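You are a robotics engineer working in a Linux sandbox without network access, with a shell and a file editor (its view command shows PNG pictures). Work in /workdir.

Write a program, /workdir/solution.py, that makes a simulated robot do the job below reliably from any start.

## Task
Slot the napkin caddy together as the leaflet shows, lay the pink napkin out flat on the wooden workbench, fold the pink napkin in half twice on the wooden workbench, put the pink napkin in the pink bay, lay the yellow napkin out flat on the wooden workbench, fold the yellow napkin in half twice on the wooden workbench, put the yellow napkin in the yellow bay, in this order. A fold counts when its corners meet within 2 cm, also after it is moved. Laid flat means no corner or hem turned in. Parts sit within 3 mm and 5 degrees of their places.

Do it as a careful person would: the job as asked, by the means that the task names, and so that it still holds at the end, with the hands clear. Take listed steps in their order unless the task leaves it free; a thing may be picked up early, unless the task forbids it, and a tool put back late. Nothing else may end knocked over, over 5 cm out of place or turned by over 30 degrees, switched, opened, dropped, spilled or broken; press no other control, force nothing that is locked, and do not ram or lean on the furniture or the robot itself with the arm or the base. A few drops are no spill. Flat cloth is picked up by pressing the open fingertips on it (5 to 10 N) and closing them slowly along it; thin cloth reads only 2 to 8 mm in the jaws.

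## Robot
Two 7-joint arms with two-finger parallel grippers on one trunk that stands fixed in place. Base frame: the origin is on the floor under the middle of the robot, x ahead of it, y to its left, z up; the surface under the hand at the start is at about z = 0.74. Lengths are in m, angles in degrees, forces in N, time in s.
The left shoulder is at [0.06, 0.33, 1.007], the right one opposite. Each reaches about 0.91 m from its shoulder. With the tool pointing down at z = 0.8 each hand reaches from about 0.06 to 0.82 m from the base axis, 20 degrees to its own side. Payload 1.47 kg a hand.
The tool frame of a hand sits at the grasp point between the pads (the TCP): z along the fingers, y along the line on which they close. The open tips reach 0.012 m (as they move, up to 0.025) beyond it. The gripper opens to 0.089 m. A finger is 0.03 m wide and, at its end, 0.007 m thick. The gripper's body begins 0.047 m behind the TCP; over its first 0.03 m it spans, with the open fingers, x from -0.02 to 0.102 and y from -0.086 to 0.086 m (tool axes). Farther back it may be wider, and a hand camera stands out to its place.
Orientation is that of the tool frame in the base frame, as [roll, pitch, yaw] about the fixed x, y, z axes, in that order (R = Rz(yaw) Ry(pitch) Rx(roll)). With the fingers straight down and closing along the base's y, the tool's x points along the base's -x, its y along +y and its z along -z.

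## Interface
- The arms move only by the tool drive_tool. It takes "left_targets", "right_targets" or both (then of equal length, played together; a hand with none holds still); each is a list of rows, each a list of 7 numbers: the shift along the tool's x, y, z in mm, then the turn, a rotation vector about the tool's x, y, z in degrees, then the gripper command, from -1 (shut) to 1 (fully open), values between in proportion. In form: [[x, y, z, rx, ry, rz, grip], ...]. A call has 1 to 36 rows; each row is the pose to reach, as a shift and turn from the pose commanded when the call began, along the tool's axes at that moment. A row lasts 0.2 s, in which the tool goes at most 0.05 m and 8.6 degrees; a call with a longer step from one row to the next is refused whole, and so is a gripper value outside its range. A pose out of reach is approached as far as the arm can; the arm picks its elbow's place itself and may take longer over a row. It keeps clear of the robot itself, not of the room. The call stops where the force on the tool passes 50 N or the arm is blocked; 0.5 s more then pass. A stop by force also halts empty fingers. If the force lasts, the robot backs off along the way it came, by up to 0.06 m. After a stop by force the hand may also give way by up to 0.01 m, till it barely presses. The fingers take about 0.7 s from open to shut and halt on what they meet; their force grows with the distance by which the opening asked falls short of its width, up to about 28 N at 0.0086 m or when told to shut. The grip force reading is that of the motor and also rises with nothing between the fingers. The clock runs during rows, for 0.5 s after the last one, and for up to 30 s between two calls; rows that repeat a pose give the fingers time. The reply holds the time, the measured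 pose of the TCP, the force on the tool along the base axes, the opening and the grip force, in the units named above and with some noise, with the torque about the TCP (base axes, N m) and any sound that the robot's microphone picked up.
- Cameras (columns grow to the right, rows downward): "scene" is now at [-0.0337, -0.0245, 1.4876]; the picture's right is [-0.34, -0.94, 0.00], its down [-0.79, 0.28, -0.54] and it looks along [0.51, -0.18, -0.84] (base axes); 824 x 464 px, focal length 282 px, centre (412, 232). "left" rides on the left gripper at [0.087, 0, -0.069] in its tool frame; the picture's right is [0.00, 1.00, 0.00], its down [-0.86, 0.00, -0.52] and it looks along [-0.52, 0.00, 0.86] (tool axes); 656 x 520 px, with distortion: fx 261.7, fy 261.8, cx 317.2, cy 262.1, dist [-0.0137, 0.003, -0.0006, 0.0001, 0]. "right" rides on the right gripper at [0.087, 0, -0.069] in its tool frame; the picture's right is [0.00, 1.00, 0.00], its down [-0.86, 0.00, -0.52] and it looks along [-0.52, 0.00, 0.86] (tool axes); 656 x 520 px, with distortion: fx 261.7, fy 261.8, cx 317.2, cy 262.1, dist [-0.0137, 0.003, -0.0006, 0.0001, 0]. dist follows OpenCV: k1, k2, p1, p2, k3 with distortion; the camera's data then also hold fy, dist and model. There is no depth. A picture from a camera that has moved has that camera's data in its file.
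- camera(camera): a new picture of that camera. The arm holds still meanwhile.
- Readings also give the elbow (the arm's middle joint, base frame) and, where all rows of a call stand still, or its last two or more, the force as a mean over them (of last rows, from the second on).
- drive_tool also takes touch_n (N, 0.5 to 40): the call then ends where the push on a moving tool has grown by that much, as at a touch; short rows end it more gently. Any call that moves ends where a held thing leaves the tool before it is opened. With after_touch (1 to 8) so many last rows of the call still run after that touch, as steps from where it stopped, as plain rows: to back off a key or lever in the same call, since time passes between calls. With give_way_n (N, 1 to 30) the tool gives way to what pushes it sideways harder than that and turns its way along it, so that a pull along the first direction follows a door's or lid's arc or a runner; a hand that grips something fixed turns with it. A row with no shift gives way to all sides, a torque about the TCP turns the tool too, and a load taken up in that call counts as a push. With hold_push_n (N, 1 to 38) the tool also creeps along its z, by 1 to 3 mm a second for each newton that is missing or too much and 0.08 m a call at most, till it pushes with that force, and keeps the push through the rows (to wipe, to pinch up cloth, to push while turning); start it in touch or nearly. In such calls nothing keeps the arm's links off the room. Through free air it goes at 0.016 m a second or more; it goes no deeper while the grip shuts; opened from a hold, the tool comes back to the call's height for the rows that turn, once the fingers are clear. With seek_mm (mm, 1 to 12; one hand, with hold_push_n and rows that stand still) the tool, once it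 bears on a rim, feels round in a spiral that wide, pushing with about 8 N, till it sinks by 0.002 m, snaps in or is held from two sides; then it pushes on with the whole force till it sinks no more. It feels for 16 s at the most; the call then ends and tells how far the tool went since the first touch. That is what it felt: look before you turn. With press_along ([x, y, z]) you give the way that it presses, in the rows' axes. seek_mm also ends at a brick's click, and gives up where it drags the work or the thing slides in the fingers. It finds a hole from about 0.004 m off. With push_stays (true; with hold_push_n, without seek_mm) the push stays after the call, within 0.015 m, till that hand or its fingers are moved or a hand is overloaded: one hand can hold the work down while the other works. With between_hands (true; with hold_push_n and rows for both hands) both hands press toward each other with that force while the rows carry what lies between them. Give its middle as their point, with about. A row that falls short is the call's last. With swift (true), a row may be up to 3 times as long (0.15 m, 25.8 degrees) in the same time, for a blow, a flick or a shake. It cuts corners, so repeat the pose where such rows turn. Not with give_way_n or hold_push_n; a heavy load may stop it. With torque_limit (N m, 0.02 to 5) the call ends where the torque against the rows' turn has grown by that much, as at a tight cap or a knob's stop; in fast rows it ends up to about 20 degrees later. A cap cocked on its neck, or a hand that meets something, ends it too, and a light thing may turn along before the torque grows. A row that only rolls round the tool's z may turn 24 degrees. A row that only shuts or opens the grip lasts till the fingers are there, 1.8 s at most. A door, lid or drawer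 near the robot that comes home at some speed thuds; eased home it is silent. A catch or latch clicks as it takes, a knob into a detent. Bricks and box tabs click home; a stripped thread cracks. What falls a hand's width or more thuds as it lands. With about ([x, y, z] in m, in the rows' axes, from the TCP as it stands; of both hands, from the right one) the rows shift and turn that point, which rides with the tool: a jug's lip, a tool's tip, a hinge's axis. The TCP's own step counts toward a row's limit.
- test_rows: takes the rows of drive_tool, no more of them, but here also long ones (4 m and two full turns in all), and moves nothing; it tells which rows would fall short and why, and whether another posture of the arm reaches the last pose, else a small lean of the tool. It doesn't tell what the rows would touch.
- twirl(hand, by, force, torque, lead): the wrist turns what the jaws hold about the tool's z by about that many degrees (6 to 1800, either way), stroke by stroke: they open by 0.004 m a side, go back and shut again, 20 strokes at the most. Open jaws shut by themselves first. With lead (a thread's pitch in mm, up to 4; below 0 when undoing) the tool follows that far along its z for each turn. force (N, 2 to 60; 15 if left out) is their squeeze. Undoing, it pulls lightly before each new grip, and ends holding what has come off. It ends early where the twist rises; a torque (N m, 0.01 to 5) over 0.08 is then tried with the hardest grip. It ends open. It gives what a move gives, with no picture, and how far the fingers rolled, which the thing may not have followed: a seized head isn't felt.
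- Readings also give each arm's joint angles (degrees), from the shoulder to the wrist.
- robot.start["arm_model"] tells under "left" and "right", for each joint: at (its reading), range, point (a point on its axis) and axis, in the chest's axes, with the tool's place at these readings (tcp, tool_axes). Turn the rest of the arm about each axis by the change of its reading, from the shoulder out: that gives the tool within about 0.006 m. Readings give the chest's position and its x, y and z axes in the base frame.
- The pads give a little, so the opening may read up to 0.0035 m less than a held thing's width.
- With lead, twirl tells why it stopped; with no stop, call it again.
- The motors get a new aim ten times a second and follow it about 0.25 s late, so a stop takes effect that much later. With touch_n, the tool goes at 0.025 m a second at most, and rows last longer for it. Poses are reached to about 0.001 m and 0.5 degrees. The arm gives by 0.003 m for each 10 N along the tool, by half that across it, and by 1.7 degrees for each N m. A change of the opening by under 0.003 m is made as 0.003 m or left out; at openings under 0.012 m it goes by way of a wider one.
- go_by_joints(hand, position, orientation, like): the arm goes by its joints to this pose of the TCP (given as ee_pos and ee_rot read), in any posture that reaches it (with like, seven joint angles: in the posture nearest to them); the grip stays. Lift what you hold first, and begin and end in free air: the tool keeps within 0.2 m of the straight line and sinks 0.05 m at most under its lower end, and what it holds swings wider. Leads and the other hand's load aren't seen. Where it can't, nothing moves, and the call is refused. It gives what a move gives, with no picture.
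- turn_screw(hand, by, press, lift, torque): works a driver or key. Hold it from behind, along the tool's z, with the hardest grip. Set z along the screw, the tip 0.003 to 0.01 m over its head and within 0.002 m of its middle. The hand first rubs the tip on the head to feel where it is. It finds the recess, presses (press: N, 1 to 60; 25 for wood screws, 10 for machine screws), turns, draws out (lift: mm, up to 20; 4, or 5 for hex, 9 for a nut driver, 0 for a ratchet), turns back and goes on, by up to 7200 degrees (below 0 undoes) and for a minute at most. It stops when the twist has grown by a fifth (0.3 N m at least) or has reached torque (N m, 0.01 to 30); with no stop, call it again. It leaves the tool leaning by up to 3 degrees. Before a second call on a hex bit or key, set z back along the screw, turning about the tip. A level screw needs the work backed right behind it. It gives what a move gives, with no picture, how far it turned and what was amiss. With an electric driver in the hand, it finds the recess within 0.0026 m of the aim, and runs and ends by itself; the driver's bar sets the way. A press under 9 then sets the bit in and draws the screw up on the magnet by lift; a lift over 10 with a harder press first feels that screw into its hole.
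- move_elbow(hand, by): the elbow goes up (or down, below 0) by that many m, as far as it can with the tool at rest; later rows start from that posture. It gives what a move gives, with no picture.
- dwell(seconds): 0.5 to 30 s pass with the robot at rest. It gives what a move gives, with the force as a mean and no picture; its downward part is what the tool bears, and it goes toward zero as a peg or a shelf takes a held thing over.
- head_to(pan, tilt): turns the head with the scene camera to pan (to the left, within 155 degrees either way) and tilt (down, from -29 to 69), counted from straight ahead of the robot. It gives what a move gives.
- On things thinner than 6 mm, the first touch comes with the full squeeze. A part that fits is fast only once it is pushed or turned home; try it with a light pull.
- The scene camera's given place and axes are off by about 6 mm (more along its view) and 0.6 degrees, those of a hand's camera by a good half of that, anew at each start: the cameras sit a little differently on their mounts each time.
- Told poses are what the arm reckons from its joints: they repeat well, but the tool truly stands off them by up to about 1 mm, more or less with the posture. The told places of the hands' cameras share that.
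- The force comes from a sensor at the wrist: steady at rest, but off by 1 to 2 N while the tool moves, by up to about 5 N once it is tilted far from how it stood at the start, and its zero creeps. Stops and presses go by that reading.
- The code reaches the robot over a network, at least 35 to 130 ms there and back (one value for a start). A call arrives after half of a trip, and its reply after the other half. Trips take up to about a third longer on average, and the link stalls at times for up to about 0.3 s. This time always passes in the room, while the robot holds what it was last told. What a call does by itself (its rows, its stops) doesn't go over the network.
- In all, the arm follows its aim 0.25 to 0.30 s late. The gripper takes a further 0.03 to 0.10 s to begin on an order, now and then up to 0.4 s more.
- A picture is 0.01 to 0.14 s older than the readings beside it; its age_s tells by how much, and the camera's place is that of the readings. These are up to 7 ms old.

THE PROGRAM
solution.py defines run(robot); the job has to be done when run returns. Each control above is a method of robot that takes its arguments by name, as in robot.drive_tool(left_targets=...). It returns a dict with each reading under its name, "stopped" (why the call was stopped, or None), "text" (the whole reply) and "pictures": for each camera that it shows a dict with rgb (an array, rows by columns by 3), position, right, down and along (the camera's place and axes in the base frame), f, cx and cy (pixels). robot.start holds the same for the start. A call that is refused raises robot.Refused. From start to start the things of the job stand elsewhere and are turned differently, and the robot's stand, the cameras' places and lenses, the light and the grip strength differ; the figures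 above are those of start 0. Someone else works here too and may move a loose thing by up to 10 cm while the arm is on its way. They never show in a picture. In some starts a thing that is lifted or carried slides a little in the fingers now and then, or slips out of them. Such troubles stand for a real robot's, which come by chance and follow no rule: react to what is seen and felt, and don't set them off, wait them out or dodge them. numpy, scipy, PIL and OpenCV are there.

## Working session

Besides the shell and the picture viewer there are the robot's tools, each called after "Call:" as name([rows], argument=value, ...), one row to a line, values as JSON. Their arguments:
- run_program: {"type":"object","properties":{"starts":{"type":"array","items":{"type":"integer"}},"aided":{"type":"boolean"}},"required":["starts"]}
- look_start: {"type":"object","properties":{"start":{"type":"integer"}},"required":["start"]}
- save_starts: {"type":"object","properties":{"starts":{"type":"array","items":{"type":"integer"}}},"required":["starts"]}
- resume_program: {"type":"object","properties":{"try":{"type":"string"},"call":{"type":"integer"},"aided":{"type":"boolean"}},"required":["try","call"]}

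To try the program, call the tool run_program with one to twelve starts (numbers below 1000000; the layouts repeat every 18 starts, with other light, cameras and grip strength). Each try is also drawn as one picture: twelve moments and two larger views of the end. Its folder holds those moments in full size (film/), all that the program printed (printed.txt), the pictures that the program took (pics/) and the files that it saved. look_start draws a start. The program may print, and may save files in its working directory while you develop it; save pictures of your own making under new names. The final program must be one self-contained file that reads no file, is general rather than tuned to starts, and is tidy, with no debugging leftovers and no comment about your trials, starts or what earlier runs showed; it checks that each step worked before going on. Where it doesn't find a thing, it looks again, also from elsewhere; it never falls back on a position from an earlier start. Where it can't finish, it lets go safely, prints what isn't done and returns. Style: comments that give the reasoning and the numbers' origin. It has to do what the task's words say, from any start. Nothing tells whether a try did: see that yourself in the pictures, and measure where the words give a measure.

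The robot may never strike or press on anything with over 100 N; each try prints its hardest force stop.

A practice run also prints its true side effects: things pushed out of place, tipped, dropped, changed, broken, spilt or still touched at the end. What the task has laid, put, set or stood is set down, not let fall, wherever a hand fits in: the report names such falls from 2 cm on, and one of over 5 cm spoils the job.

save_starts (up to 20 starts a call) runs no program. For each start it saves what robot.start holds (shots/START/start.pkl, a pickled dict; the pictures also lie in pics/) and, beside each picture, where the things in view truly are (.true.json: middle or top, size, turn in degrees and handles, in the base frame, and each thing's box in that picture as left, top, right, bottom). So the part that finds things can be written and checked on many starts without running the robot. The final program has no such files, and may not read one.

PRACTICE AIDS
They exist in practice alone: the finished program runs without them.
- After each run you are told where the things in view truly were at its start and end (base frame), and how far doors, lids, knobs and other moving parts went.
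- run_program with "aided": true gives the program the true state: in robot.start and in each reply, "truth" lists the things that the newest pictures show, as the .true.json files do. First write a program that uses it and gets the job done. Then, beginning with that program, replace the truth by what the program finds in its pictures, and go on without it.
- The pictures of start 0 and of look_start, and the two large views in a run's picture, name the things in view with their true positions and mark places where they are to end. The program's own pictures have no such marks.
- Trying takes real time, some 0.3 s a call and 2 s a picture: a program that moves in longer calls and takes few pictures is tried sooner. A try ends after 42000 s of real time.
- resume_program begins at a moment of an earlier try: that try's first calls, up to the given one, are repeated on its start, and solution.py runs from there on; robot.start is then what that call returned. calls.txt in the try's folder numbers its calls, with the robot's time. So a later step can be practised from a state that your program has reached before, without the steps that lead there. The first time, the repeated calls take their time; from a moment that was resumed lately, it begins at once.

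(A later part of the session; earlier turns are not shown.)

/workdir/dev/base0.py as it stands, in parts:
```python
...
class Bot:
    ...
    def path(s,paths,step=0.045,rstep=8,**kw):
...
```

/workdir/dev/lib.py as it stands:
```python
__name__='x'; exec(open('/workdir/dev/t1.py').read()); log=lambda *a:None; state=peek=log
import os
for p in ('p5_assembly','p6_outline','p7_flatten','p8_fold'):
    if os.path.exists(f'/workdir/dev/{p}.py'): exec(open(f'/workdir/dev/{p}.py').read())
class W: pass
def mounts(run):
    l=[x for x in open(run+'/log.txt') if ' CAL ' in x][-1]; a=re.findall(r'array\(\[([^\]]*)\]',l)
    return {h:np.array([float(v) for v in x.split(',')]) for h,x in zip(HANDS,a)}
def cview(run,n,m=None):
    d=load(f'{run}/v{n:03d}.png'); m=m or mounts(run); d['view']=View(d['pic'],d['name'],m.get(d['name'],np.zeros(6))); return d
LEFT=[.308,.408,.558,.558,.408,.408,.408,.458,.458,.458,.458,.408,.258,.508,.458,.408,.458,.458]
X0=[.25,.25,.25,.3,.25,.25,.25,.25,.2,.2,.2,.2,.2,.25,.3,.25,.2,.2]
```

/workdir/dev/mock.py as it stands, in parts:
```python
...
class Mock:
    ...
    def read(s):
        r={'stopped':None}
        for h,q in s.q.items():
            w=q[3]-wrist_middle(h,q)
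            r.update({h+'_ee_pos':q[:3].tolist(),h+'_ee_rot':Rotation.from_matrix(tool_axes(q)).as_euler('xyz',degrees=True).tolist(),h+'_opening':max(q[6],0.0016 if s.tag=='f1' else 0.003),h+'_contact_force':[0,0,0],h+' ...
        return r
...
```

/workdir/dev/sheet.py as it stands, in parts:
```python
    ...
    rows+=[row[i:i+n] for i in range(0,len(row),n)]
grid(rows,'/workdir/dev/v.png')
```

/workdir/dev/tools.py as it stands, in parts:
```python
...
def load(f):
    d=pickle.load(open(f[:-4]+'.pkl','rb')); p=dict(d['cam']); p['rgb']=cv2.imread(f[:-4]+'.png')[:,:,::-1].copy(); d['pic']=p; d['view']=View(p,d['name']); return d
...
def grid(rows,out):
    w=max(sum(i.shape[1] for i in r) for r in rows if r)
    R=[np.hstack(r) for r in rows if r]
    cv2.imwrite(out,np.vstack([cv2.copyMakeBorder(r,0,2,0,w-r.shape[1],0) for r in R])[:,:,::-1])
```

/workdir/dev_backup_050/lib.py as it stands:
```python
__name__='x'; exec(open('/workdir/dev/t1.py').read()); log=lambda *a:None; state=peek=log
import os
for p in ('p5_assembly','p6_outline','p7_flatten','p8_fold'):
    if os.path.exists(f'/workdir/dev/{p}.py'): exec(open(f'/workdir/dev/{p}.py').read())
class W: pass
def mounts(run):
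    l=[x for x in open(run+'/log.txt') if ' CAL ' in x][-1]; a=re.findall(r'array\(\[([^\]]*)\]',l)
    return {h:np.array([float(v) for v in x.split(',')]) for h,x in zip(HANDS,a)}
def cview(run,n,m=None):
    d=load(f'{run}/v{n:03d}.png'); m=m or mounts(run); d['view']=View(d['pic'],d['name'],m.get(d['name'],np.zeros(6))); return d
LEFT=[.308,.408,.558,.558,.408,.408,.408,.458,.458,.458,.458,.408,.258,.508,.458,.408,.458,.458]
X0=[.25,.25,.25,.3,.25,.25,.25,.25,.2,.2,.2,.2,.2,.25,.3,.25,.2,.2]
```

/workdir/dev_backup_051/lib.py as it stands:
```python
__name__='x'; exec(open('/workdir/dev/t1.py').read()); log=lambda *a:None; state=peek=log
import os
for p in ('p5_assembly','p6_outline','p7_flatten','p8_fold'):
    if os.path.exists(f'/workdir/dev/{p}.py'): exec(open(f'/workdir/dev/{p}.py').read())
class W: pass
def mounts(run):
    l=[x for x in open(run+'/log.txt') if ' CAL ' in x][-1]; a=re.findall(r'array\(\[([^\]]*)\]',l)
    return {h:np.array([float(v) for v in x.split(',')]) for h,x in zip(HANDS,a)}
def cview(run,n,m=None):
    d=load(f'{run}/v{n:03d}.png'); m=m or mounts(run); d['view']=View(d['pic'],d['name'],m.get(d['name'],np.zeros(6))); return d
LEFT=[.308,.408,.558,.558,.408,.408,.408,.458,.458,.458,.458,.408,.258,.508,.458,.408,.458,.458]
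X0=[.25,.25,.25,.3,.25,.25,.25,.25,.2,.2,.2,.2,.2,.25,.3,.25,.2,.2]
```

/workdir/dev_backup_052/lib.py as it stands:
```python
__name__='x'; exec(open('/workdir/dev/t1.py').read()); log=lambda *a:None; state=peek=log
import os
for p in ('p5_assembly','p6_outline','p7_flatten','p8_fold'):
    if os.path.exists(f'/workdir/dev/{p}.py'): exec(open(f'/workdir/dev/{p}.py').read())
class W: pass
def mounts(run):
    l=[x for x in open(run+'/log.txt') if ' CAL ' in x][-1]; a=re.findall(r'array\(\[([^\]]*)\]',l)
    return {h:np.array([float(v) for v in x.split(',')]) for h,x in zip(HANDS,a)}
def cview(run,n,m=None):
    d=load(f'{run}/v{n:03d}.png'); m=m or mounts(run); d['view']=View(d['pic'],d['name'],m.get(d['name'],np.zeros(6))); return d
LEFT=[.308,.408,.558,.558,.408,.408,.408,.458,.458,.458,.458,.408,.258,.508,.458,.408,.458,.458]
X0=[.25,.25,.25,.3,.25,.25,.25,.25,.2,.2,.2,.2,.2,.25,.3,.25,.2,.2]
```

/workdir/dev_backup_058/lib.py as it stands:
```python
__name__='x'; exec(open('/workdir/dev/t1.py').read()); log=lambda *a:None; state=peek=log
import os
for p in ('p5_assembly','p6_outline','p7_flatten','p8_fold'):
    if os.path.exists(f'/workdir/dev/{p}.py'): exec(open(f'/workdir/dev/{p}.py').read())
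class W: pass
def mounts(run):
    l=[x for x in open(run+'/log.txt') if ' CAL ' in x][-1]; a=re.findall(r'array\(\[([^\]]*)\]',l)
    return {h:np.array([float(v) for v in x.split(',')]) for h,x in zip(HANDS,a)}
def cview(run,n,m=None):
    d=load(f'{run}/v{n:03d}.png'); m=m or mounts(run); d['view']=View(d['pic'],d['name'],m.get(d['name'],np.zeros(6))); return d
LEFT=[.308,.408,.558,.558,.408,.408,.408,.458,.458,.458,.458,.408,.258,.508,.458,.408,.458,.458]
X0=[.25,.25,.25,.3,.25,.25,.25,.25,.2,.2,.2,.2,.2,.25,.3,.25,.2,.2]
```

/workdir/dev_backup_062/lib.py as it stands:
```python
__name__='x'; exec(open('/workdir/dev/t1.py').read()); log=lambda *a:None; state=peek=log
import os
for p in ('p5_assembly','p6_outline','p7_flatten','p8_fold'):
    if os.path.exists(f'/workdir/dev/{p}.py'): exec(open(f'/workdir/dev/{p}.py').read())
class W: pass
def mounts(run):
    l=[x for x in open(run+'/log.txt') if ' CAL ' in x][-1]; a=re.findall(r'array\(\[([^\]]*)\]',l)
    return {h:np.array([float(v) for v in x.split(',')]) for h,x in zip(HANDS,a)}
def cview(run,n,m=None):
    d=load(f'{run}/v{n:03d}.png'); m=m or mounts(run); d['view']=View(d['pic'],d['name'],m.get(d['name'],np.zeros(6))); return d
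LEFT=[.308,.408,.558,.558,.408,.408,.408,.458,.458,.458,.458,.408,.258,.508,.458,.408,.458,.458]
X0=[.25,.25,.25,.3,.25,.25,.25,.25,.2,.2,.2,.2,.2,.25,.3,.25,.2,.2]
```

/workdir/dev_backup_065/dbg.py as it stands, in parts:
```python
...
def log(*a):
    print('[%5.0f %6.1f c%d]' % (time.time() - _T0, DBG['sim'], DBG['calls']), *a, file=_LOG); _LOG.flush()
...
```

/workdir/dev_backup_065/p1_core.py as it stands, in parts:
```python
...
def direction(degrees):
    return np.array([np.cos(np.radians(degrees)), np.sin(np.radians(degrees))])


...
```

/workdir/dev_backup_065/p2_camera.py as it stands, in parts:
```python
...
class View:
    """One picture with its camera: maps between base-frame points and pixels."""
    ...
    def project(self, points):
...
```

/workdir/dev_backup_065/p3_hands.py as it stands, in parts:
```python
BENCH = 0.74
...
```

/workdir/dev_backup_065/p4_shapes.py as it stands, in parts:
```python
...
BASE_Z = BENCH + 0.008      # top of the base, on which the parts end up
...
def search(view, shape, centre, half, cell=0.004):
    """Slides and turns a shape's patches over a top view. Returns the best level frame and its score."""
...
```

View /workdir/runs/065_start197/film.png

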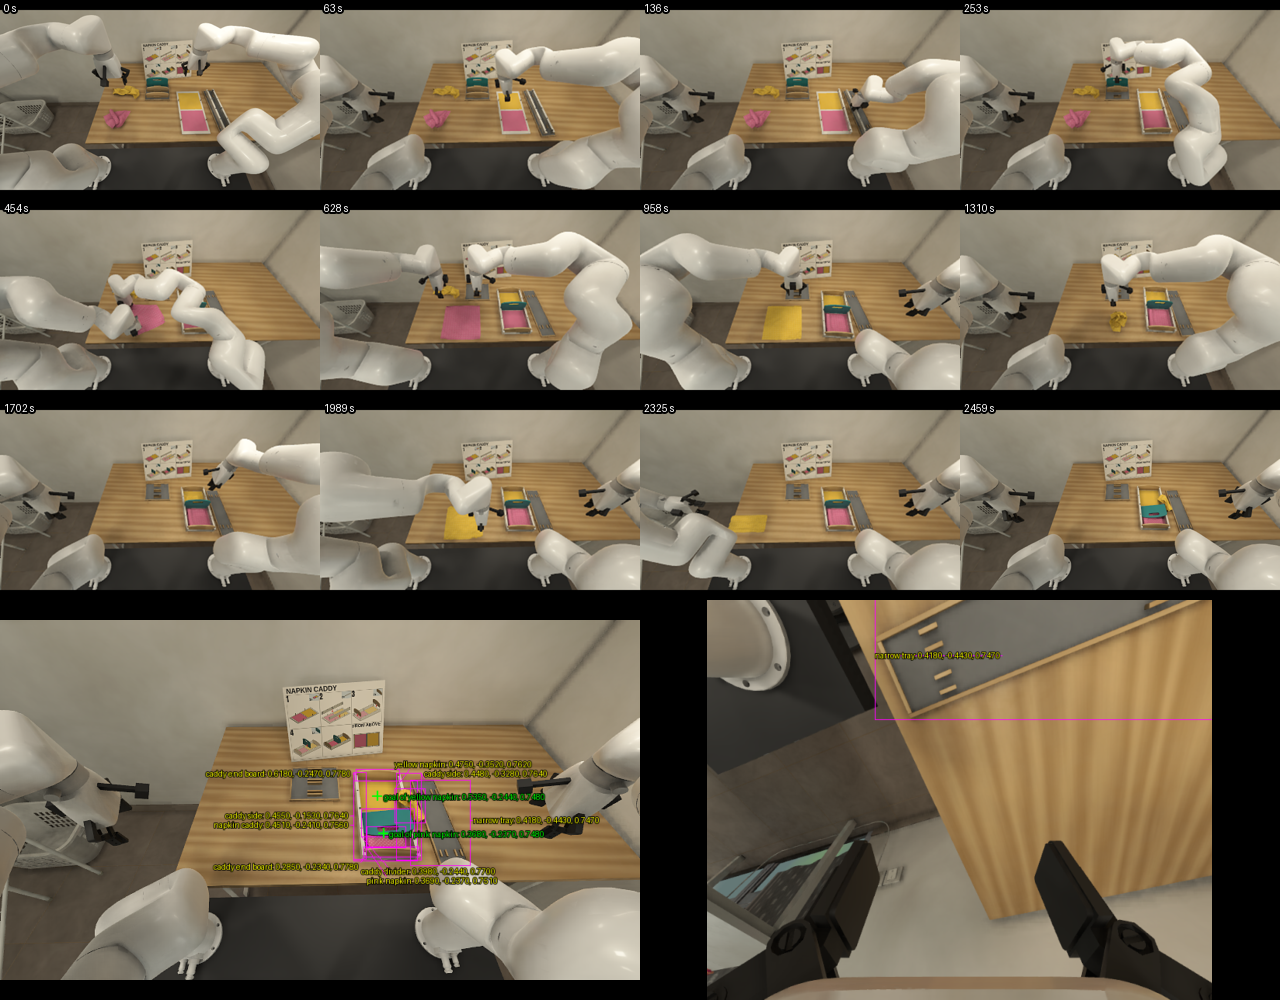

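```bash
cd /workdir; sed -n '1745,1783p' runs/065_start197/log.txt | cut -c1-330; grep -n "CAL \|BAY " runs/065_start197/log.txt | cut -c1-200
```

```text
[13559 2403.5 c1353]     l[0.4204, 0.0714, 0.9919][-180.0, 45.0, 90.0] F[-1.05, 0.75, -1.35] o0.0400 j7=65 
[13569 2404.4 c1354]     l[0.4208, 0.1132, 1.0339][-180.0, 45.0, 90.0] F[-0.8, 0.6, -1.9] o0.0400 j7=66 
[13571 2404.4 c1355]    pic v175 right
[13571 2404.4 c1355] TP lgone v175 right D -42,2,11 BAC -3,-1,-1 1,-13,3 -1,-14,4 sp 15
[13593 2406.5 c1356]     r[0.4195, -0.06, 1.0052][-180.0, -0.4, -90.1] F[-0.7, 0.9, -0.8] o0.0032 j7=129 
[13630 2410.5 c1357]    {'hand': 'left', 'position': [0.27, 0.47, 1.0], 'orientation': [180.0, 0.0, -70.00000000000003], 'like': [np.float64(-33.69006752597978), 20, 0, 100, 0, 70, np.float64(-103.69006752597977)]} l[0.2708, 0.4699, 1.0][179.8, 0.0, -70.1] F[0.1, 0.8, -0.3] o0.0400 j7=-103 
[13643 2411.7 c1358]     l[0.2708, 0.4698, 1.0][179.8, 0.1, -70.0] F[0.2, 0.87, -0.11] o0.0400 j7=-103 
[13645 2411.7 c1359]    pic v176 right
[13645 2411.7 c1359] TP upright v176 right D -42,1,11 BAC -2,-2,-1 0,-10,3 -2,-10,4 sp 11
[13673 2415.4 c1360]     r[0.4229, -0.3398, 1.0147][180.0, -0.1, -4.8] F[-0.72, 0.52, -0.5] o0.0032 j7=31 
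[13674 2415.4 c1361]    pic v177 right
[13684 2415.4 c1362]    pic v178 right
[13684 2415.4 c1362] TP turned v178 right D -41,6,11 BAC -3,-1,-1 -4,-10,4 -6,-10,5 sp 12
[13684 2415.4 c1362] BAY [ 0.3972 -0.2574  0.748 ] -4.910079064358939 [   0.4664   -0.2182    0.792  -184.9101    0.      -16.        0.    ]
[13721 2420.1 c1363]     r[0.4671, -0.3267, 0.8611][170.2, 0.3, -5.1] F[-0.6, 1.7, -0.2] o0.0032 j7=36 stopped in row 16 (right hand): the force on the tool passed its limit at 71 N (the readings are from after the stop); the commanded pose is now the measured one
[13723 2420.1 c1364]    pic v179 right
[13723 2420.1 c1364] TP laid v179 right D -39,7,10 BAC -4,-1,0 -5,-10,4 -7,-10,5 sp 13
[13739 2421.7 c1365]     r[0.4669, -0.3285, 0.8804][170.4, 0.3, -5.3] F[-0.6, 1.5, -1.3] o0.0281 j7=36 
[13741 2421.7 c1366]    pic v180 right
[13741 2421.7 c1366] TP up v180 right D -53,22,131 BAC -8,-9,-2 -2,-21,-11 -3,-26,-18 sp 32
[13749 2422.8 c1367]     r[0.4676, -0.3298, 0.9301][170.4, 0.2, -5.4] F[-0.2, 0.4, -0.8] o0.0281 j7=36 
[13759 2426.2 c1368]    {'hand': 'right', 'position': [0.4744334039624004, -0.3334986691991024, 0.9531977238019026], 'orientation': [180.0, -13.000000000000005, 85.08992093564105], 'like': [np.float64(-0.48368257767368256), 20, 0, 100, 0, 70, np.float64(-85.57360351331471)]} r[0.4745, -0.3334, 0.9538][179.9, -13.0, 85.2] F[-1.0,
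[13761 2427.7 c1369]     r[0.4746, -0.3334, 0.9538][179.9, -13.0, 85.2] F[-0.9, 1.1, -0.2] o0.0888 j7=-100 
[13763 2427.7 c1370]    pic v181 right
[13763 2427.7 c1370] STATE INBAY open 0.14 top 0.806 d [36, 47, 10, 20, 29, 44] [[0.406, -0.361, 0.756], [0.416, -0.389, 0.778], [0.413, -0.342, 0.778], [0.413, -0.346, 0.768]] 
[13763 2427.7 c1370] RECT [ 0.4915 -0.3486] 5.7 [87.4 60.1] [ 1.2  1.9 18.2  8.1] 22.1 20.5 spans [81. 90. 77. 30.] far 73.8
[13766 2429.2 c1371]     r[0.4739, -0.3335, 0.893][180.0, -13.0, 85.2] F[-1.1, 0.9, -0.1] o0.0888 j7=-103 
[13767 2429.2 c1372]    pic v182 right
[13767 2429.2 c1372] STATE INBAY open 0.14 top 0.806 d [36, 47, 10, 20, 29, 44] [[0.406, -0.361, 0.756], [0.416, -0.389, 0.778], [0.413, -0.342, 0.778], [0.413, -0.346, 0.768]] 
[13767 2429.2 c1372] RECT [ 0.509  -0.3442] 14.3 [58.3 63.7] [10.5 17.7  6.7  0.2] 17.4 20.0 spans [47. 74. 79. 61.] far 77.3
[13768 2430.1 c1373]     r[0.4741, -0.3334, 0.9299][179.8, -13.0, 85.2] F[-1.2, 0.9, -0.2] o0.0888 j7=-101 
[13773 2433.0 c1374]    {'hand': 'right', 'position': [0.4784028347631301, -0.2872927721452777, 0.93], 'orientation': [-178.0, 1.2722218725854067e-14, -4.910079064358963], 'like': [np.float64(5.828112162315583), 20, 0, 100, 0, 70, np.float64(10.738191226674559)]} r[0.478, -0.2869, 0.9299][-178.0, 0.0, -5.1] F[-0.8, 0.7, -0.3] o0
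[13777 2434.6 c1375]     r[0.4784, -0.2869, 0.8147][-178.0, 0.0, -4.6] F[-0.8, 0.8, -0.2] o0.0396 j7=8 
[13784 2435.5 c1376]     r[0.4813, -0.2854, 0.7886][-178.1, -0.1, -4.4] F[-1.0, 3.2, 13.1] o0.0391 j7=8 
[13791 2436.3 c1377]     r[0.4816, -0.2863, 0.7882][-178.6, 0.0, -4.6] F[-0.8, 4.9, 24.8] o0.0391 j7=9 
[13791 2436.3 c1377] NOTE rim
[13791 2436.3 c1377] SPOILT the yellow napkin did not get into its bay folded
[13802 2437.7 c1378]     r[0.4753, -0.2911, 0.9153][-178.0, -0.1, -5.1] F[-0.7, 0.6, -0.4] o0.0396 j7=8 
[13803 2438.4 c1379]     r[0.482, -0.2862, 0.9302][-178.5, 0.5, -4.5] F[-0.8, 0.6, -0.2] o0.0396 j7=8 
44:[  228   62.9 c43] CAL [ 0.4232 -0.2392  0.748 ] -0.03192659176104638 {'left': array([ 1.6972,  0.5542, -3.5586, -0.1631, -0.0292,  0.079 ]), 'right': array([-3.4787,  1.0064,  3.8887,  0.03  ,  0.
562:[ 3675  763.4 c451] BAY [ 0.4241 -0.2391  0.748 ] -0.09177260820157579 [  0.3465  -0.2838   0.792   -0.0918   0.     -16.       0.    ]
573:[ 3754  774.9 c459] STATE INBAY open 0.26 top 0.766 d [13, 11, 2, 4, 4, 11] [[0.396, -0.3, 0.754], [0.407, -0.295, 0.749], [0.399, -0.302, 0.752], [0.4, -0.302, 0.754]] 
940:[ 6460 1266.2 c737] BAY [ 0.3972 -0.2574  0.748 ] -4.910079064358939 [   0.4664   -0.2182    0.792  -184.9101    0.      -16.        0.    ]
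951:[ 6576 1279.2 c745] STATE INBAY open 0.27 top 0.763 d [10, 5, 3, 4, 5, 9] [[0.429, -0.194, 0.753], [0.423, -0.202, 0.749], [0.426, -0.197, 0.749], [0.428, -0.194, 0.749]] 
966:[ 6629 1288.2 c756] STATE INBAY open 0.27 top 0.763 d [10, 5, 5, 4, 6, 10] [[0.466, -0.218, 0.753], [0.46, -0.226, 0.749], [0.463, -0.222, 0.749], [0.466, -0.218, 0.749]] 
1256:[ 9340 1689.5 c977] BAY [ 0.3972 -0.2574  0.748 ] -4.910079064358939 [   0.4783   -0.2193    0.792  -184.9101    0.      -16.        0.    ]
1267:[ 9494 1703.5 c985] STATE INBAY open 0.2 top 0.791 d [4, 12, 14, 15, 11, 12] [[0.447, -0.202, 0.788], [0.448, -0.206, 0.788], [0.458, -0.198, 0.788], [0.459, -0.212, 0.791]] 
1271:[ 9500 1705.0 c987] STATE INBAY open 0.2 top 0.791 d [4, 12, 14, 15, 11, 12] [[0.447, -0.202, 0.788], [0.448, -0.206, 0.788], [0.458, -0.198, 0.788], [0.459, -0.212, 0.791]] 
1758:[13684 2415.4 c1362] BAY [ 0.3972 -0.2574  0.748 ] -4.910079064358939 [   0.4664   -0.2182    0.792  -184.9101    0.      -16.        0.    ]
1769:[13763 2427.7 c1370] STATE INBAY open 0.14 top 0.806 d [36, 47, 10, 20, 29, 44] [[0.406, -0.361, 0.756], [0.416, -0.389, 0.778], [0.413, -0.342, 0.778], [0.413, -0.346, 0.768]] 
1773:[13767 2429.2 c1372] STATE INBAY open 0.14 top 0.806 d [36, 47, 10, 20, 29, 44] [[0.406, -0.361, 0.756], [0.416, -0.389, 0.778], [0.413, -0.342, 0.778], [0.413, -0.346, 0.768]] 
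```

```bash
cd /workdir; cat > dev/k4.py <<'EOF'
import re,glob,sys,ast,json
import numpy as np
for f in sorted(glob.glob(sys.argv[1]+'/log.txt')):
    out=''
    for l in open(f):
        t=re.match(r'\[\s*\d+\s+([\d.]+)',l)
        if not t: continue
        t=float(t[1])
        if 'STATE FLAT' in l:
            if out: print(out)
            out='%s %4d'%(f[14:17],t)
        m=re.search(r'STEREO (\w+) (\w+) (\d+) (.*)',l)
        if m:
            d=json.loads(m[4]); c=np.array(d[5])[d[6]]*1000
            sp=max(np.linalg.norm(a-b) for a in c for b in c); s2=max(np.linalg.norm((a-b)[:2]) for a in c for b in c)
            out+=' |%s %s v%s z%s sp %.0f/%.0f sh%.0f'%(m[1],m[2][0],m[3],','.join('%d'%round(z-(749 if m[1]=='bay' else 741)) for z in c[:,2]),sp,s2,d[4]*1000)
        if 'held at' in l: out+=' H'+l.split()[-1][3:]
        if 'SPOILT' in l and 'bay folded' not in l: out+=' X'+l.split('SPOILT')[1].strip()[4:40]
        if 'NOTE shade1' in l: out+=' s1'+l.split('shade1')[1].strip().replace(' ','').replace('True','').replace('False','F')
    if out: print(out)
EOF
python3 dev/k4.py 'runs/065*'
```

```text
192  588 s1[0,0] |bench p v51 z1,0,6,11 sp 14/11 sh6 H46 |bay p v67 z3,10,0,0 sp 14/13 sh17
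192  997 s1[0,0] |bench y v85 z0,0,5,6 sp 10/8 sh13 H58 |bay y v101 z3,2,0,0 sp 9/9 sh9
192 1553 s1[0,0] |bench y v124 z0,0,3,3 sp 9/8 sh16 H46 |bay y v140 z7,5,1,1 sp 9/7 sh12
192 1964 s1[0,0] |bench y v157 z0,0,3,4 sp 8/7 sh11 H58 |bay y v173 z11,6,0,1 sp 13/8 sh11
193 1078 s1[0,0] |bench p v69 z0,1,4,5 sp 11/10 sh17 H58 |bay p v85 z14,10,0,0 sp 17/10 sh6
193 1824 s1[0,0] |bench y v116 z0,1,6,10 sp 11/6 sh9 H46 |bay y v132 z14,6,0,0 sp 17/9 sh13
193 2243 s1[0,0] |bench y v150 z0,4,15,18 sp 19/9 sh14 H58
194  736 Xhem of the pink napkin could not be 
194 1039 s1[0,0] |bench p v74 z0,1,4,5 sp 11/10 sh11 H58 |bay p v90 z15,8,4,5 sp 20/17 sh43
194 1898 s1[0,0] |bench y v127 z0,0,6,11 sp 13/8 sh7 H46 |bay y v143 z12,4,0,0 sp 15/11 sh9
194 2442 s1[0,0]
195  733 s1[0,0]F Xfirst fold of the pink napkin is une
195 1324 s1[0,0] |bench p v77 z0,0,6,11 sp 14/8 sh13 H46 |bay p v93 z14,7,1,0 sp 19/15 sh62
195 2050 s1[0,0] |bench y v125 z0,3,4,9 sp 10/4 sh12 H58 |bay y v141 z13,7,3,2 sp 13/7 sh14
195 2459 s1[0,0]
196  673 s1[0,0] |bench p v52 z0,2,2,5 sp 6/6 sh10 H58 |bay p v68 z6,5,2,2 sp 14/14 sh20
196 1033 s1[0,0] |bench y v86 z0,0,6,8 sp 13/10 sh8 H46 |bay y v102 z5,5,1,0 sp 11/10 sh6
196 1475 s1[0,0] |bench y v120 z0,0,3,3 sp 8/7 sh9 H58 |bay y v136 z4,2,0,0 sp 11/10 sh6
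196 2059 s1[0,0] |bench y v157 z0,3,4,5 sp 13/12 sh11 H46 |bay y v174 z45,40,40,36 sp 16/13 sh61
196 2497
197  617 s1[0,0] |bench p v51 z0,0,2,5 sp 8/6 sh8 H58 |bay p v67 z5,5,3,0 sp 13/12 sh10
197 1127 s1[0,0] |bench y v91 z0,3,4,5 sp 10/9 sh9 H46 |bay y v107 z4,0,0,0 sp 11/10 sh8
197 1551 s1[0,0] |bench y v125 z6,7,15,17 sp 14/11 sh10 H58
197 2276 s1[0,0] |bench y v165 z2,4,6,6 sp 5/4 sh9 H46
198 1423 s1[0,0] |bench p v80 z0,1,1,6 sp 11/9 sh14 H58 |bay p v96 z11,9,5,1 sp 11/6 sh6
198 2300 s1[0,0]F Xfirst fold of the yellow napkin is u
199 1241 s1[0,0] |bench p v89 z2,5,7,15 sp 14/6 sh13 H46 |bay p v105 z7,2,0,0 sp 15/15 sh19
199 1671 s1[0,0] |bench y v126 z0,2,4,5 sp 8/8 sh10 H58 |bay y v142 z8,2,0,0 sp 9/6 sh6
199 2128 s1[0,0] |bench y v161 z0,1,1,7 sp 10/7 sh9 H46
200  861 s1[0,0] |bench p v63 z4,5,6,14 sp 12/8 sh19 H46 |bay p v79 z3,2,1,0 sp 11/11 sh28
200 1254 s1[0,0] |bench y v99 z0,0,3,9 sp 12/8 sh6 H58 |bay y v115 z4,3,0,0 sp 7/6 sh24
200 1755 s1[0,0] |bench y v134 z0,4,2,7 sp 21/21 sh9 H46
201 1111 s1[0,0] |bench p v75 z0,1,5,5 sp 6/5 sh8 H46 |bay p v91 z17,7,0,0 sp 20/10 sh18
201 1513 s1[0,0] |bench y v110 z0,1,7,20 sp 24/13 sh15 H58 |bay y v126 z6,2,0,0 sp 54/54 sh7
201 1943 s1[0,0] |bench y v144 z0,0,1,21 sp 23/9 sh11 H46
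202  658 s1[0,0] |bench p v51 z0,0,1,12 sp 15/8 sh9 H58 |bay p v67 z2,1,0,0 sp 14/14 sh29
202 1598 s1[0,0] |bench y v105 z4,6,9,18 sp 16/10 sh34 H46 |bay y v121 z6,5,3,0 sp 9/7 sh6
202 2226 s1[0,0] |bench y v143 z6,0,12,19 sp 20/13 sh13 H58
203  795 s1[0,0] |bench p v56 z0,0,1,6 sp 15/14 sh6 H58 |bay p v72 z10,12,7,0 sp 18/16 sh10
203 1175 s1[0,0] |bench y v90 z0,3,5,5 sp 10/9 sh6 H46 |bay y v107 z7,1,0,0 sp 12/10 sh8
203 1610 s1[0,0] |bench y v125 z0,1,1,2 sp 6/6 sh6 H58 |bay y v141 z6,2,1,0 sp 10/9 sh7
```

```bash
cd /workdir; sed -n '951,980p' runs/065_start197/log.txt | cut -c1-250 | sed 's/{.hand.*like.*}//'; for d in runs/065_* runs/058_start15[6-9] runs/058_start16[0257]; do echo $d; grep " BAY \| CAL " $d/log.txt | cut -c1-75; done
```

```text
[ 6576 1279.2 c745] STATE INBAY open 0.27 top 0.763 d [10, 5, 3, 4, 5, 9] [[0.429, -0.194, 0.753], [0.423, -0.202, 0.749], [0.426, -0.197, 0.749], [0.428, -0.194, 0.749]] 
[ 6577 1279.2 c745] RECT [ 0.4866 -0.2622] -6.0 [131.9 128.5] [0.3 2.7 6.9 7.1] 2.8 4.2 spans [135. 131. 128. 129.] far 124.4
[ 6577 1279.2 c745] STEREO bay yellow 107 [[0.48663783073425293, -0.2622489035129547], [0.1319412003907055, 0.12853125279591748], -5.987861591450409, [-1.0, 1.0], 0.007868406362831593, [[0.429, -0.194, 0.753], [0.423, -0.202, 0.749], [0.426, -0.197, 
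[ 6582 1281.3 c746]     r[0.4261, -0.2946, 0.8181][-180.0, -21.9, 85.2] F[-0.7, 0.7, 0.2] o0.0888 j7=-118 
[ 6584 1281.3 c747]    pic v108 right
[ 6588 1282.6 c748]     r[0.4299, -0.2549, 0.818][-180.0, -21.9, 85.2] F[-0.4, 1.21, 0.26] o0.0888 j7=-114 
[ 6589 1282.6 c749]    pic v109 right
[ 6593 1284.0 c750]     r[0.4348, -0.2148, 0.8184][-180.0, -21.9, 85.2] F[-0.56, 0.85, 0.36] o0.0888 j7=-109 
[ 6594 1284.0 c751]    pic v110 right
[ 6611 1285.5 c752]     r[0.4795, -0.2604, 0.8186][-180.0, -21.9, 85.2] F[-2.29, 0.97, 0.65] o0.0888 j7=-112 
[ 6612 1285.5 c753]    pic v111 right
[ 6612 1285.5 c753] NOTE shade bay 1000
[ 6624 1286.8 c754]     r[0.4795, -0.2608, 0.9301][179.9, -21.8, 85.2] F[-0.7, 0.8, -0.3] o0.0888 j7=-102 
[ 6627 1288.2 c755]     r[0.4746, -0.3336, 0.8932][179.9, -13.2, 85.2] F[-0.4, 0.6, 0.4] o0.0888 j7=-103 
[ 6629 1288.2 c756]    pic v112 right
[ 6629 1288.2 c756] STATE INBAY open 0.27 top 0.763 d [10, 5, 5, 4, 6, 10] [[0.466, -0.218, 0.753], [0.46, -0.226, 0.749], [0.463, -0.222, 0.749], [0.466, -0.218, 0.749]] 
[ 6629 1288.2 c756] RECT [ 0.524  -0.2871] -4.8 [132.7 129.2] [0.6 2.3 5.3 7.9] 2.1 4.1 spans [135. 131. 128. 130.] far 125.5
[ 6632 1289.1 c757]     r[0.4738, -0.3331, 0.9299][179.8, -13.2, 85.2] F[-0.5, 0.7, 0.2] o0.0888 j7=-101 
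[ 6639 1292.0 c758]    {'hand': 'right', 'position': [0.47852174447703766, -0.2859086114745586, 0.93], 'orientation': [-178.0, 1.2722218725854067e-14, -4.910079064358963], 'like': [np.float64(6.013943690392228), 20, 0, 100, 0, 70, np.float64(10.92402
[ 6644 1293.9 c759]     r[0.4784, -0.286, 0.8136][-178.0, 0.1, -5.0] F[-0.3, 0.9, 0.3] o0.0396 j7=9 
[ 6650 1295.0 c760]     r[0.4781, -0.2854, 0.7808][-178.0, 0.1, -5.0] F[-0.2, 0.7, 0.2] o0.0396 j7=8 
[ 6699 1297.4 c761]    {'hold_push_n': 10.3} r[0.4831, -0.2671, 0.7754][-178.0, -0.5, -5.1] F[-0.3, -1.8, 8.9] o0.0023 j7=11 
[ 6717 1298.3 c762]     r[0.4805, -0.2661, 0.7941][-179.9, 0.1, -5.1] F[-0.3, 0.4, 0.2] o0.0023 j7=14 
[ 6730 1299.1 c763]     r[0.4826, -0.2664, 0.7989][-179.9, -0.3, -5.1] F[-0.3, 0.6, 0.1] o0.0023 j7=14 
[ 6730 1299.1 c763] PINCH 2 [0.0023]
[ 6808 1306.9 c764]     r[0.3839, 0.033, 0.7835][-179.8, -0.3, -89.8] F[-0.4, 0.8, 0.5] o0.0023 j7=154 
[ 6818 1308.0 c765]     r[0.3838, 0.0329, 0.7834][-179.9, -0.4, -89.8] F[-0.32, 0.66, 0.3] o0.0449 j7=154 
[ 6826 1309.2 c766]     r[0.3836, 0.0327, 0.8801][-179.9, -0.3, -89.8] F[-0.2, 0.6, -0.4] o0.0449 j7=145 
[ 6826 1309.2 c766] SPOILT the yellow napkin did not get into its bay folded
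[ 6828 1310.1 c767]     r[0.3836, 0.0322, 0.9299][-179.8, -0.4, -89.8] F[-0.3, 0.4, -0.2] o0.0449 j7=142 
runs/065_start192
[  251   69.4 c43] CAL [ 0.448  -0.4171  0.748 ] -11.794476647633479 {'left
[ 3426  742.5 c423] BAY [ 0.4496 -0.4163  0.748 ] -11.860316570492504 [  0.
[ 5498 1146.3 c646] BAY [ 0.4075 -0.4303  0.748 ] -10.726932998741724 [   0
[ 9014 1700.0 c951] BAY [ 0.4074 -0.4299  0.748 ] -10.70604359370356 [   0.
[12126 2114.0 c1176] BAY [ 0.4074 -0.4299  0.748 ] -10.70604359370356 [   0
runs/065_start193
[  239   65.3 c43] CAL [ 0.4729 -0.1916  0.748 ] -0.1737151495931683 {'left
[ 5882 1232.1 c686] BAY [ 0.4731 -0.1913  0.748 ] -0.08069396925422749 [  0
[10645 1971.0 c1084] BAY [ 0.4458 -0.2096  0.748 ] -5.292769971955817 [   0
[13236 2388.6 c1312] BAY [ 0.4458 -0.2096  0.748 ] -5.292769971955817 [   0
runs/065_start194
[  218   62.7 c43] CAL [ 0.5223 -0.2401  0.748 ] -0.013122559845914572 {'le
[ 5197 1192.5 c681] BAY [ 0.5234 -0.2391  0.748 ] 0.15157004446931915 [  0.
[10197 2045.7 c1159] BAY [ 0.4946 -0.2586  0.748 ] -5.258492570872273 [   0
runs/065_start195
[  239   64.8 c43] CAL [ 0.4743 -0.2899  0.748 ] 0.06702817996254554 {'left
[ 7138 1474.0 c823] BAY [ 0.4742 -0.2875  0.748 ] 0.3472346417446478 [  0.4
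[11669 2192.3 c1220] BAY [ 0.4504 -0.3033  0.748 ] -4.162244756491065 [   0
runs/065_start196
[  245   66.5 c43] CAL [ 0.4239 -0.2412  0.748 ] -0.119525949291664 {'left'
[ 3849  828.7 c455] BAY [ 0.4242 -0.2413  0.748 ] -0.2021624810351383 [  0.
[ 5836 1182.3 c657] BAY [ 0.4017 -0.2613  0.748 ] -5.467413319052949 [   0.
[ 8516 1622.3 c888] BAY [ 0.4338 -0.2853  0.748 ] -5.649721998671903 [   0.
[12908 2207.9 c1185] BAY [ 0.4338 -0.2853  0.748 ] -5.649721998671903 [   0
runs/065_start197
[  228   62.9 c43] CAL [ 0.4232 -0.2392  0.748 ] -0.03192659176104638 {'lef
[ 3675  763.4 c451] BAY [ 0.4241 -0.2391  0.748 ] -0.09177260820157579 [  0
[ 6460 1266.2 c737] BAY [ 0.3972 -0.2574  0.748 ] -4.910079064358939 [   0.
[ 9340 1689.5 c977] BAY [ 0.3972 -0.2574  0.748 ] -4.910079064358939 [   0.
[13684 2415.4 c1362] BAY [ 0.3972 -0.2574  0.748 ] -4.910079064358939 [   0
runs/065_start198
[  245   69.2 c43] CAL [ 0.472  -0.3898  0.748 ] -0.09960513293958542 {'lef
[ 7054 1571.5 c874] BAY [ 0.473 -0.389  0.748] -0.04364304939743431 [   0.3
runs/065_start199
[  242   61.8 c43] CAL [ 0.4733 -0.2907  0.748 ] -0.054418871165290095 {'le
[ 6275 1388.2 c817] BAY [ 0.4735 -0.2904  0.748 ] -0.0013301177182404938 [ 
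[ 9061 1813.6 c1055] BAY [ 0.4522 -0.3071  0.748 ] -4.273375130397753 [   0
[12551 2283.7 c1318] BAY [ 0.4503 -0.3113  0.748 ] -4.711213511511678 [   0
runs/065_start200
[  244   61.9 c43] CAL [ 0.4727 -0.1391  0.748 ] -0.03751276752483528 {'lef
[ 4419 1010.4 c578] BAY [ 0.4739 -0.1387  0.748 ] -0.16311361318221687 [  0
[ 6784 1401.8 c797] BAY [ 0.4474 -0.1414  0.748 ] -5.316996434881649 [   0.
[10165 1898.4 c1055] BAY [ 0.4474 -0.1414  0.748 ] -5.316996434881649 [   0
runs/065_start201
[  252   66.6 c43] CAL [ 0.5239 -0.1403  0.748 ] -0.047762371827744045 {'le
[ 5780 1262.7 c722] BAY [ 0.5244 -0.1409  0.748 ] -0.13045131549864306 [  0
[ 7989 1659.6 c944] BAY [ 0.4996 -0.1583  0.748 ] -4.739888383606957 [   0.
[11454 2090.0 c1179] BAY [ 0.4996 -0.1583  0.748 ] -4.739888383606957 [   0
runs/065_start202
[  255   67.8 c43] CAL [ 0.5381 -0.2542  0.748 ] -1.8943061664690404 {'left
[ 3807  816.0 c466] BAY [ 0.5394 -0.254   0.748 ] -1.7919440799967683 [  0.
[ 9192 1744.7 c955] BAY [ 0.5128 -0.2714  0.748 ] -6.639905709441461 [   0.
runs/065_start203
[  246   64.5 c43] CAL [ 0.4734 -0.2912  0.748 ] 0.004400722868359275 {'lef
[ 4668  941.5 c538] BAY [ 0.4741 -0.2909  0.748 ] 0.28176814833262964 [  0.
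[ 6969 1330.8 c761] BAY [ 0.4506 -0.3093  0.748 ] -4.502381307119295 [   0.
[ 9810 1751.1 c996] BAY [ 0.4828 -0.3303  0.748 ] -3.99478281038071 [   0.5
runs/058_start156
[  128   68.6 c43] CAL [ 0.4487 -0.4156  0.748 ] -11.829948391229246 {'left
[ 2809  875.9 c522] BAY [ 0.4497 -0.4156  0.748 ] -11.686859892459113 [  0.
[ 7442 2148.1 c1203] BAY [ 0.449  -0.4163  0.748 ] -11.779785219237828 [   
runs/058_start157
[  122   62.6 c43] CAL [ 0.4725 -0.1906  0.748 ] -0.00603757166672131 {'lef
[ 2798  810.4 c461] BAY [ 0.4736 -0.1906  0.748 ] 0.09001194984318468 [  0.
[ 5083 1328.7 c740] BAY [ 0.4734 -0.191   0.748 ] 0.020774540700569236 [   
runs/058_start158
[  125   66.5 c43] CAL [ 0.5223 -0.2396  0.7479] 0.00553789137650318 {'left
[ 4508 1244.3 c694] BAY [ 0.5238 -0.2398  0.748 ] 0.2029576772539307 [  0.4
[ 6185 1634.8 c899] BAY [ 0.5232 -0.2404  0.748 ] 0.008950003929657516 [   
runs/058_start159
[  123   61.3 c43] CAL [ 0.4725 -0.2906  0.748 ] -0.02725484902187642 {'lef
[ 2105  682.4 c408] BAY [ 0.4731 -0.2905  0.748 ] -0.340654056567689 [  0.3
[ 4825 1320.4 c751] BAY [ 0.4732 -0.2903  0.748 ] -0.3484613140486683 [   0
runs/058_start160
[  119   60.6 c43] CAL [ 0.4231 -0.2387  0.748 ] -0.01836435083321193 {'lef
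[ 6904 1639.2 c889] BAY [ 0.4231 -0.2379  0.748 ] -0.3052600515206626 [  0.
[ 9261 2189.4 c1186] BAY [ 0.4228 -0.2386  0.748 ] -0.20443527131310504 [  
runs/058_start162
[  130   67.5 c43] CAL [ 0.4733 -0.3895  0.748 ] -0.04615678854968893 {'lef
[ 3197  926.1 c542] BAY [ 0.4748 -0.3895  0.748 ] -0.026962717468168414 [  
[10666 2755.2 c1525] BAY [ 0.4737 -0.3897  0.748 ] -0.19851478025930153 [  
runs/058_start165
[  120   64.1 c43] CAL [ 0.5243 -0.1402  0.748 ] 0.008961545814455742 {'lef
[ 6205 1619.3 c886] BAY [ 0.5263 -0.1391  0.748 ] 0.17341696121901096 [  0.
[ 7822 2003.0 c1093] BAY [ 0.5259 -0.1402  0.748 ] -0.0657390050197271 [   
runs/058_start167
[  127   63.9 c43] CAL [ 0.472  -0.2913  0.748 ] -0.08255358944642412 {'lef
[ 5711 1604.3 c876] BAY [ 0.4729 -0.2914  0.748 ] 0.056156490611161666 [  0
[ 8502 2324.8 c1243] BAY [ 0.4723 -0.2914  0.748 ] -0.3978265819176912 [   
```

```bash
cd /workdir; cat dev/tools.py; cat > dev/st1.py <<'EOF'
exec(open('/workdir/dev/lib.py').read())
import json
S=[]
for f in sorted(glob.glob('runs/065*/log.txt')):
    run=f[:-8]; m0=mounts(run)
    for l in open(f):
        m=re.search(r'STEREO (\w+) (\w+) (\d+) (.*)',l)
        if not m: continue
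        d=json.loads(m[4]); n=int(m[3])
        if not os.path.exists(f'{run}/v{n+4:03d}.png'): continue
        vs=[cview(run,n+k,m0) for k in range(5)]
        cs=[]
        for v in vs:
            T=[t for t in v.get('truth') or [] if t['name']==m[2]+' napkin']
            cs.append(np.array(T[0]['own_corners'])[d[6]] if T else None)
        S.append(dict(run=run[-3:],where=m[1],colour=m[2],n=n,middle=np.array(d[0]),size=np.array(d[1]),yaw=d[2],sg=np.array(d[3]),shade=d[4],c=np.array(d[5])[d[6]],cs=cs,pics=[(v['pic'],v['name'],m0[v['name']]) for v in vs]))
        print(run[-3:],m[1],m[2],n,[None if c is None else int(1000*np.abs(c-S[-1]['c']).max()) for c in cs])
pickle.dump(S,open('/tmp/st.pkl','wb'))
EOF
time python3 dev/st1.py | grep bay
```

```text
import pickle,glob,sys,os,re
exec(open('/workdir/dev/p1_core.py').read()); exec(open('/workdir/dev/p2_camera.py').read())
np.set_printoptions(precision=4, suppress=True, linewidth=200)
def load(f):
    d=pickle.load(open(f[:-4]+'.pkl','rb')); p=dict(d['cam']); p['rgb']=cv2.imread(f[:-4]+'.png')[:,:,::-1].copy(); d['pic']=p; d['view']=View(p,d['name']); return d
def thing(d,n):
    for t in d['truth'] or []:
        if t['name']==n: return t
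def top(v,c,half,px,z=0.741):
    g=(np.arange(px)-px/2+0.5)*2*half/px
    X,Y=np.meshgrid(c[0]-g,c[1]-g,indexing='ij')
    uv=v.project(np.stack([X,Y,np.full_like(X,z)],-1)).astype(np.float32)
    return cv2.remap(v.rgb,uv[...,0],uv[...,1],cv2.INTER_LINEAR), lambda p:(int(px/2-(p[1]-c[1])*px/2/half),int(px/2-(p[0]-c[0])*px/2/half))
def grid(rows,out):
    w=max(sum(i.shape[1] for i in r) for r in rows if r)
    R=[np.hstack(r) for r in rows if r]
    cv2.imwrite(out,np.vstack([cv2.copyMakeBorder(r,0,2,0,w-r.shape[1],0) for r in R])[:,:,::-1])
192 bay pink 67 [0, 0, 0, 0, 38]
192 bay yellow 101 [0, 0, 0, 0, 0]
192 bay yellow 140 [0, 0, 0, 0, 0]
192 bay yellow 173 [0, 0, 0, 0, 0]
193 bay pink 85 [0, 0, 0, 0, 30]
193 bay yellow 132 [0, 0, 0, 0, 32]
194 bay pink 90 [0, 0, 0, 0, 31]
194 bay yellow 143 [0, 0, 0, 0, 29]
195 bay pink 93 [0, 0, 0, 0, 27]
195 bay yellow 141 [0, 0, 0, 0, 30]
196 bay pink 68 [0, 0, 0, 0, 27]
196 bay yellow 102 [0, 0, 0, 0, 31]
196 bay yellow 136 [0, 0, 0, 0, 31]
196 bay yellow 174 [0, 0, 0, 0, 15]
197 bay pink 67 [0, 0, 0, 0, 29]
197 bay yellow 107 [0, 0, 0, 0, 38]
198 bay pink 96 [0, 0, 0, 0, 36]
199 bay pink 105 [0, 0, 0, 0, 25]
199 bay yellow 142 [0, 0, 0, 0, 31]
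200 bay pink 79 [0, 0, 0, 0, 32]
200 bay yellow 115 [0, 0, 0, 0, 31]
201 bay pink 91 [0, 0, 0, 0, 27]
201 bay yellow 126 [0, 0, 0, 0, 34]
202 bay pink 67 [0, 0, 0, 0, 29]
202 bay yellow 121 [0, 0, 0, 0, 36]
203 bay pink 72 [0, 0, 0, 0, 27]
203 bay yellow 107 [0, 0, 0, 0, 31]
203 bay yellow 141 [0, 0, 0, 0, 33]
real	0m14.376s
user	0m13.119s
sys	0m1.104s
```

```bash
cd /workdir; cat > dev/st2.py <<'EOF'
exec(open('/workdir/dev/lib.py').read())
S=pickle.load(open('/tmp/st.pkl','rb'))
def prep(s):
    s['views']=[View(*p) for p in s['pics']]
    s['axes']=np.array([direction(s['yaw']),direction(s['yaw']+90)])
    s['corner']=s['middle']+s['size']/2*s['sg']@s['axes']
    s['floor']=BASE_Z if s['where']=='bay' else BENCH
    c=s['c']*1000; s['sp']=max(np.linalg.norm(a-b) for a in c for b in c); s['top']=c[:,2].max()-1000*s['floor']-1
def sweep(s,idx=(1,2,3),win=2.0):
    views=[s['views'][i] for i in idx]
    g=np.moveaxis(np.mgrid[-12:45,-12:45],0,-1)/1000
    xy=s['corner']-(g*s['sg'])@s['axes']
    feats=[]
    for v in views:
        logs=np.log(v.rgb.astype(np.float32)+4)
        feats.append(cv2.GaussianBlur(logs,(0,0),0.7)-cv2.GaussianBlur(logs,(0,0),3))
    hs=np.arange(-2,33,1.0); sc=[]
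    for h in hs:
        P=np.dstack([xy,np.full(xy.shape[:2],s['floor']+0.001+h/1000)])
        m=np.array([cv2.remap(f,v.project(P).astype(np.float32),None,cv2.INTER_LINEAR) for f,v in zip(feats,views)])
        tot=cv2.GaussianBlur((m**2).mean(0).sum(-1),(0,0),win); dif=cv2.GaussianBlur(m.var(0).sum(-1),(0,0),win)
        sc.append((tot-1.5*dif)/(tot+0.0004))
    sc=np.array(sc)
    return xy,hs[sc.argmax(0)],sc.max(0)
if __name__!='y':
  import matplotlib
for s in S: prep(s)
EOF
sed -i '/import matplotlib/d;/if __name__/d' dev/st2.py
cat > dev/st3.py <<'EOF'
exec(open('/workdir/dev/st2.py').read())
sel=[s for s in S if s['where']==sys.argv[1] and s['top']<40]; sel.sort(key=lambda s:-s['sp']); sel=sel[:10]+sel[-4:]
cells=[]
for s in sel:
    xy,h,c=sweep(s); K=4
    g=np.moveaxis(np.mgrid[-12:45:1/K,-12:45:1/K],0,-1)/1000; P=s['corner']-(g*s['sg'])@s['axes']
    v=s['views'][2]; im=cv2.remap(v.rgb,v.project(np.dstack([P,np.full(P.shape[:2],s['floor']+0.008)])).astype(np.float32),None,cv2.INTER_CUBIC)
    hm=cv2.applyColorMap(np.clip(h*10,0,255).astype(np.uint8),cv2.COLORMAP_JET)[...,::-1].copy(); hm[c<0.6]=0
    hm=cv2.resize(hm,None,fx=K,fy=K,interpolation=cv2.INTER_NEAREST)
    for q,l in zip(s['c'],'DBAC'):
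        u=((s['corner']-q[:2])@s['axes'].T*s['sg']*1000+12)*K
        for i in (im,hm): cv2.putText(i,l,(int(u[1])-4,int(u[0])+4),0,0.4,(255,255,255) if i is hm else (0,0,0),1)
    cv2.putText(im,'%s v%d sp%.0f z%.0f'%(s['run'],s['n'],s['sp'],s['top']),(2,220),0,0.55,(0,0,0),2)
    cells.append(np.hstack([im,hm]))
grid([cells[i:i+3] for i in range(0,len(cells),3)],'dev/v.png')
EOF
time python3 dev/st3.py bay
```

```text
real	0m7.822s
user	0m6.495s
sys	0m1.510s
```

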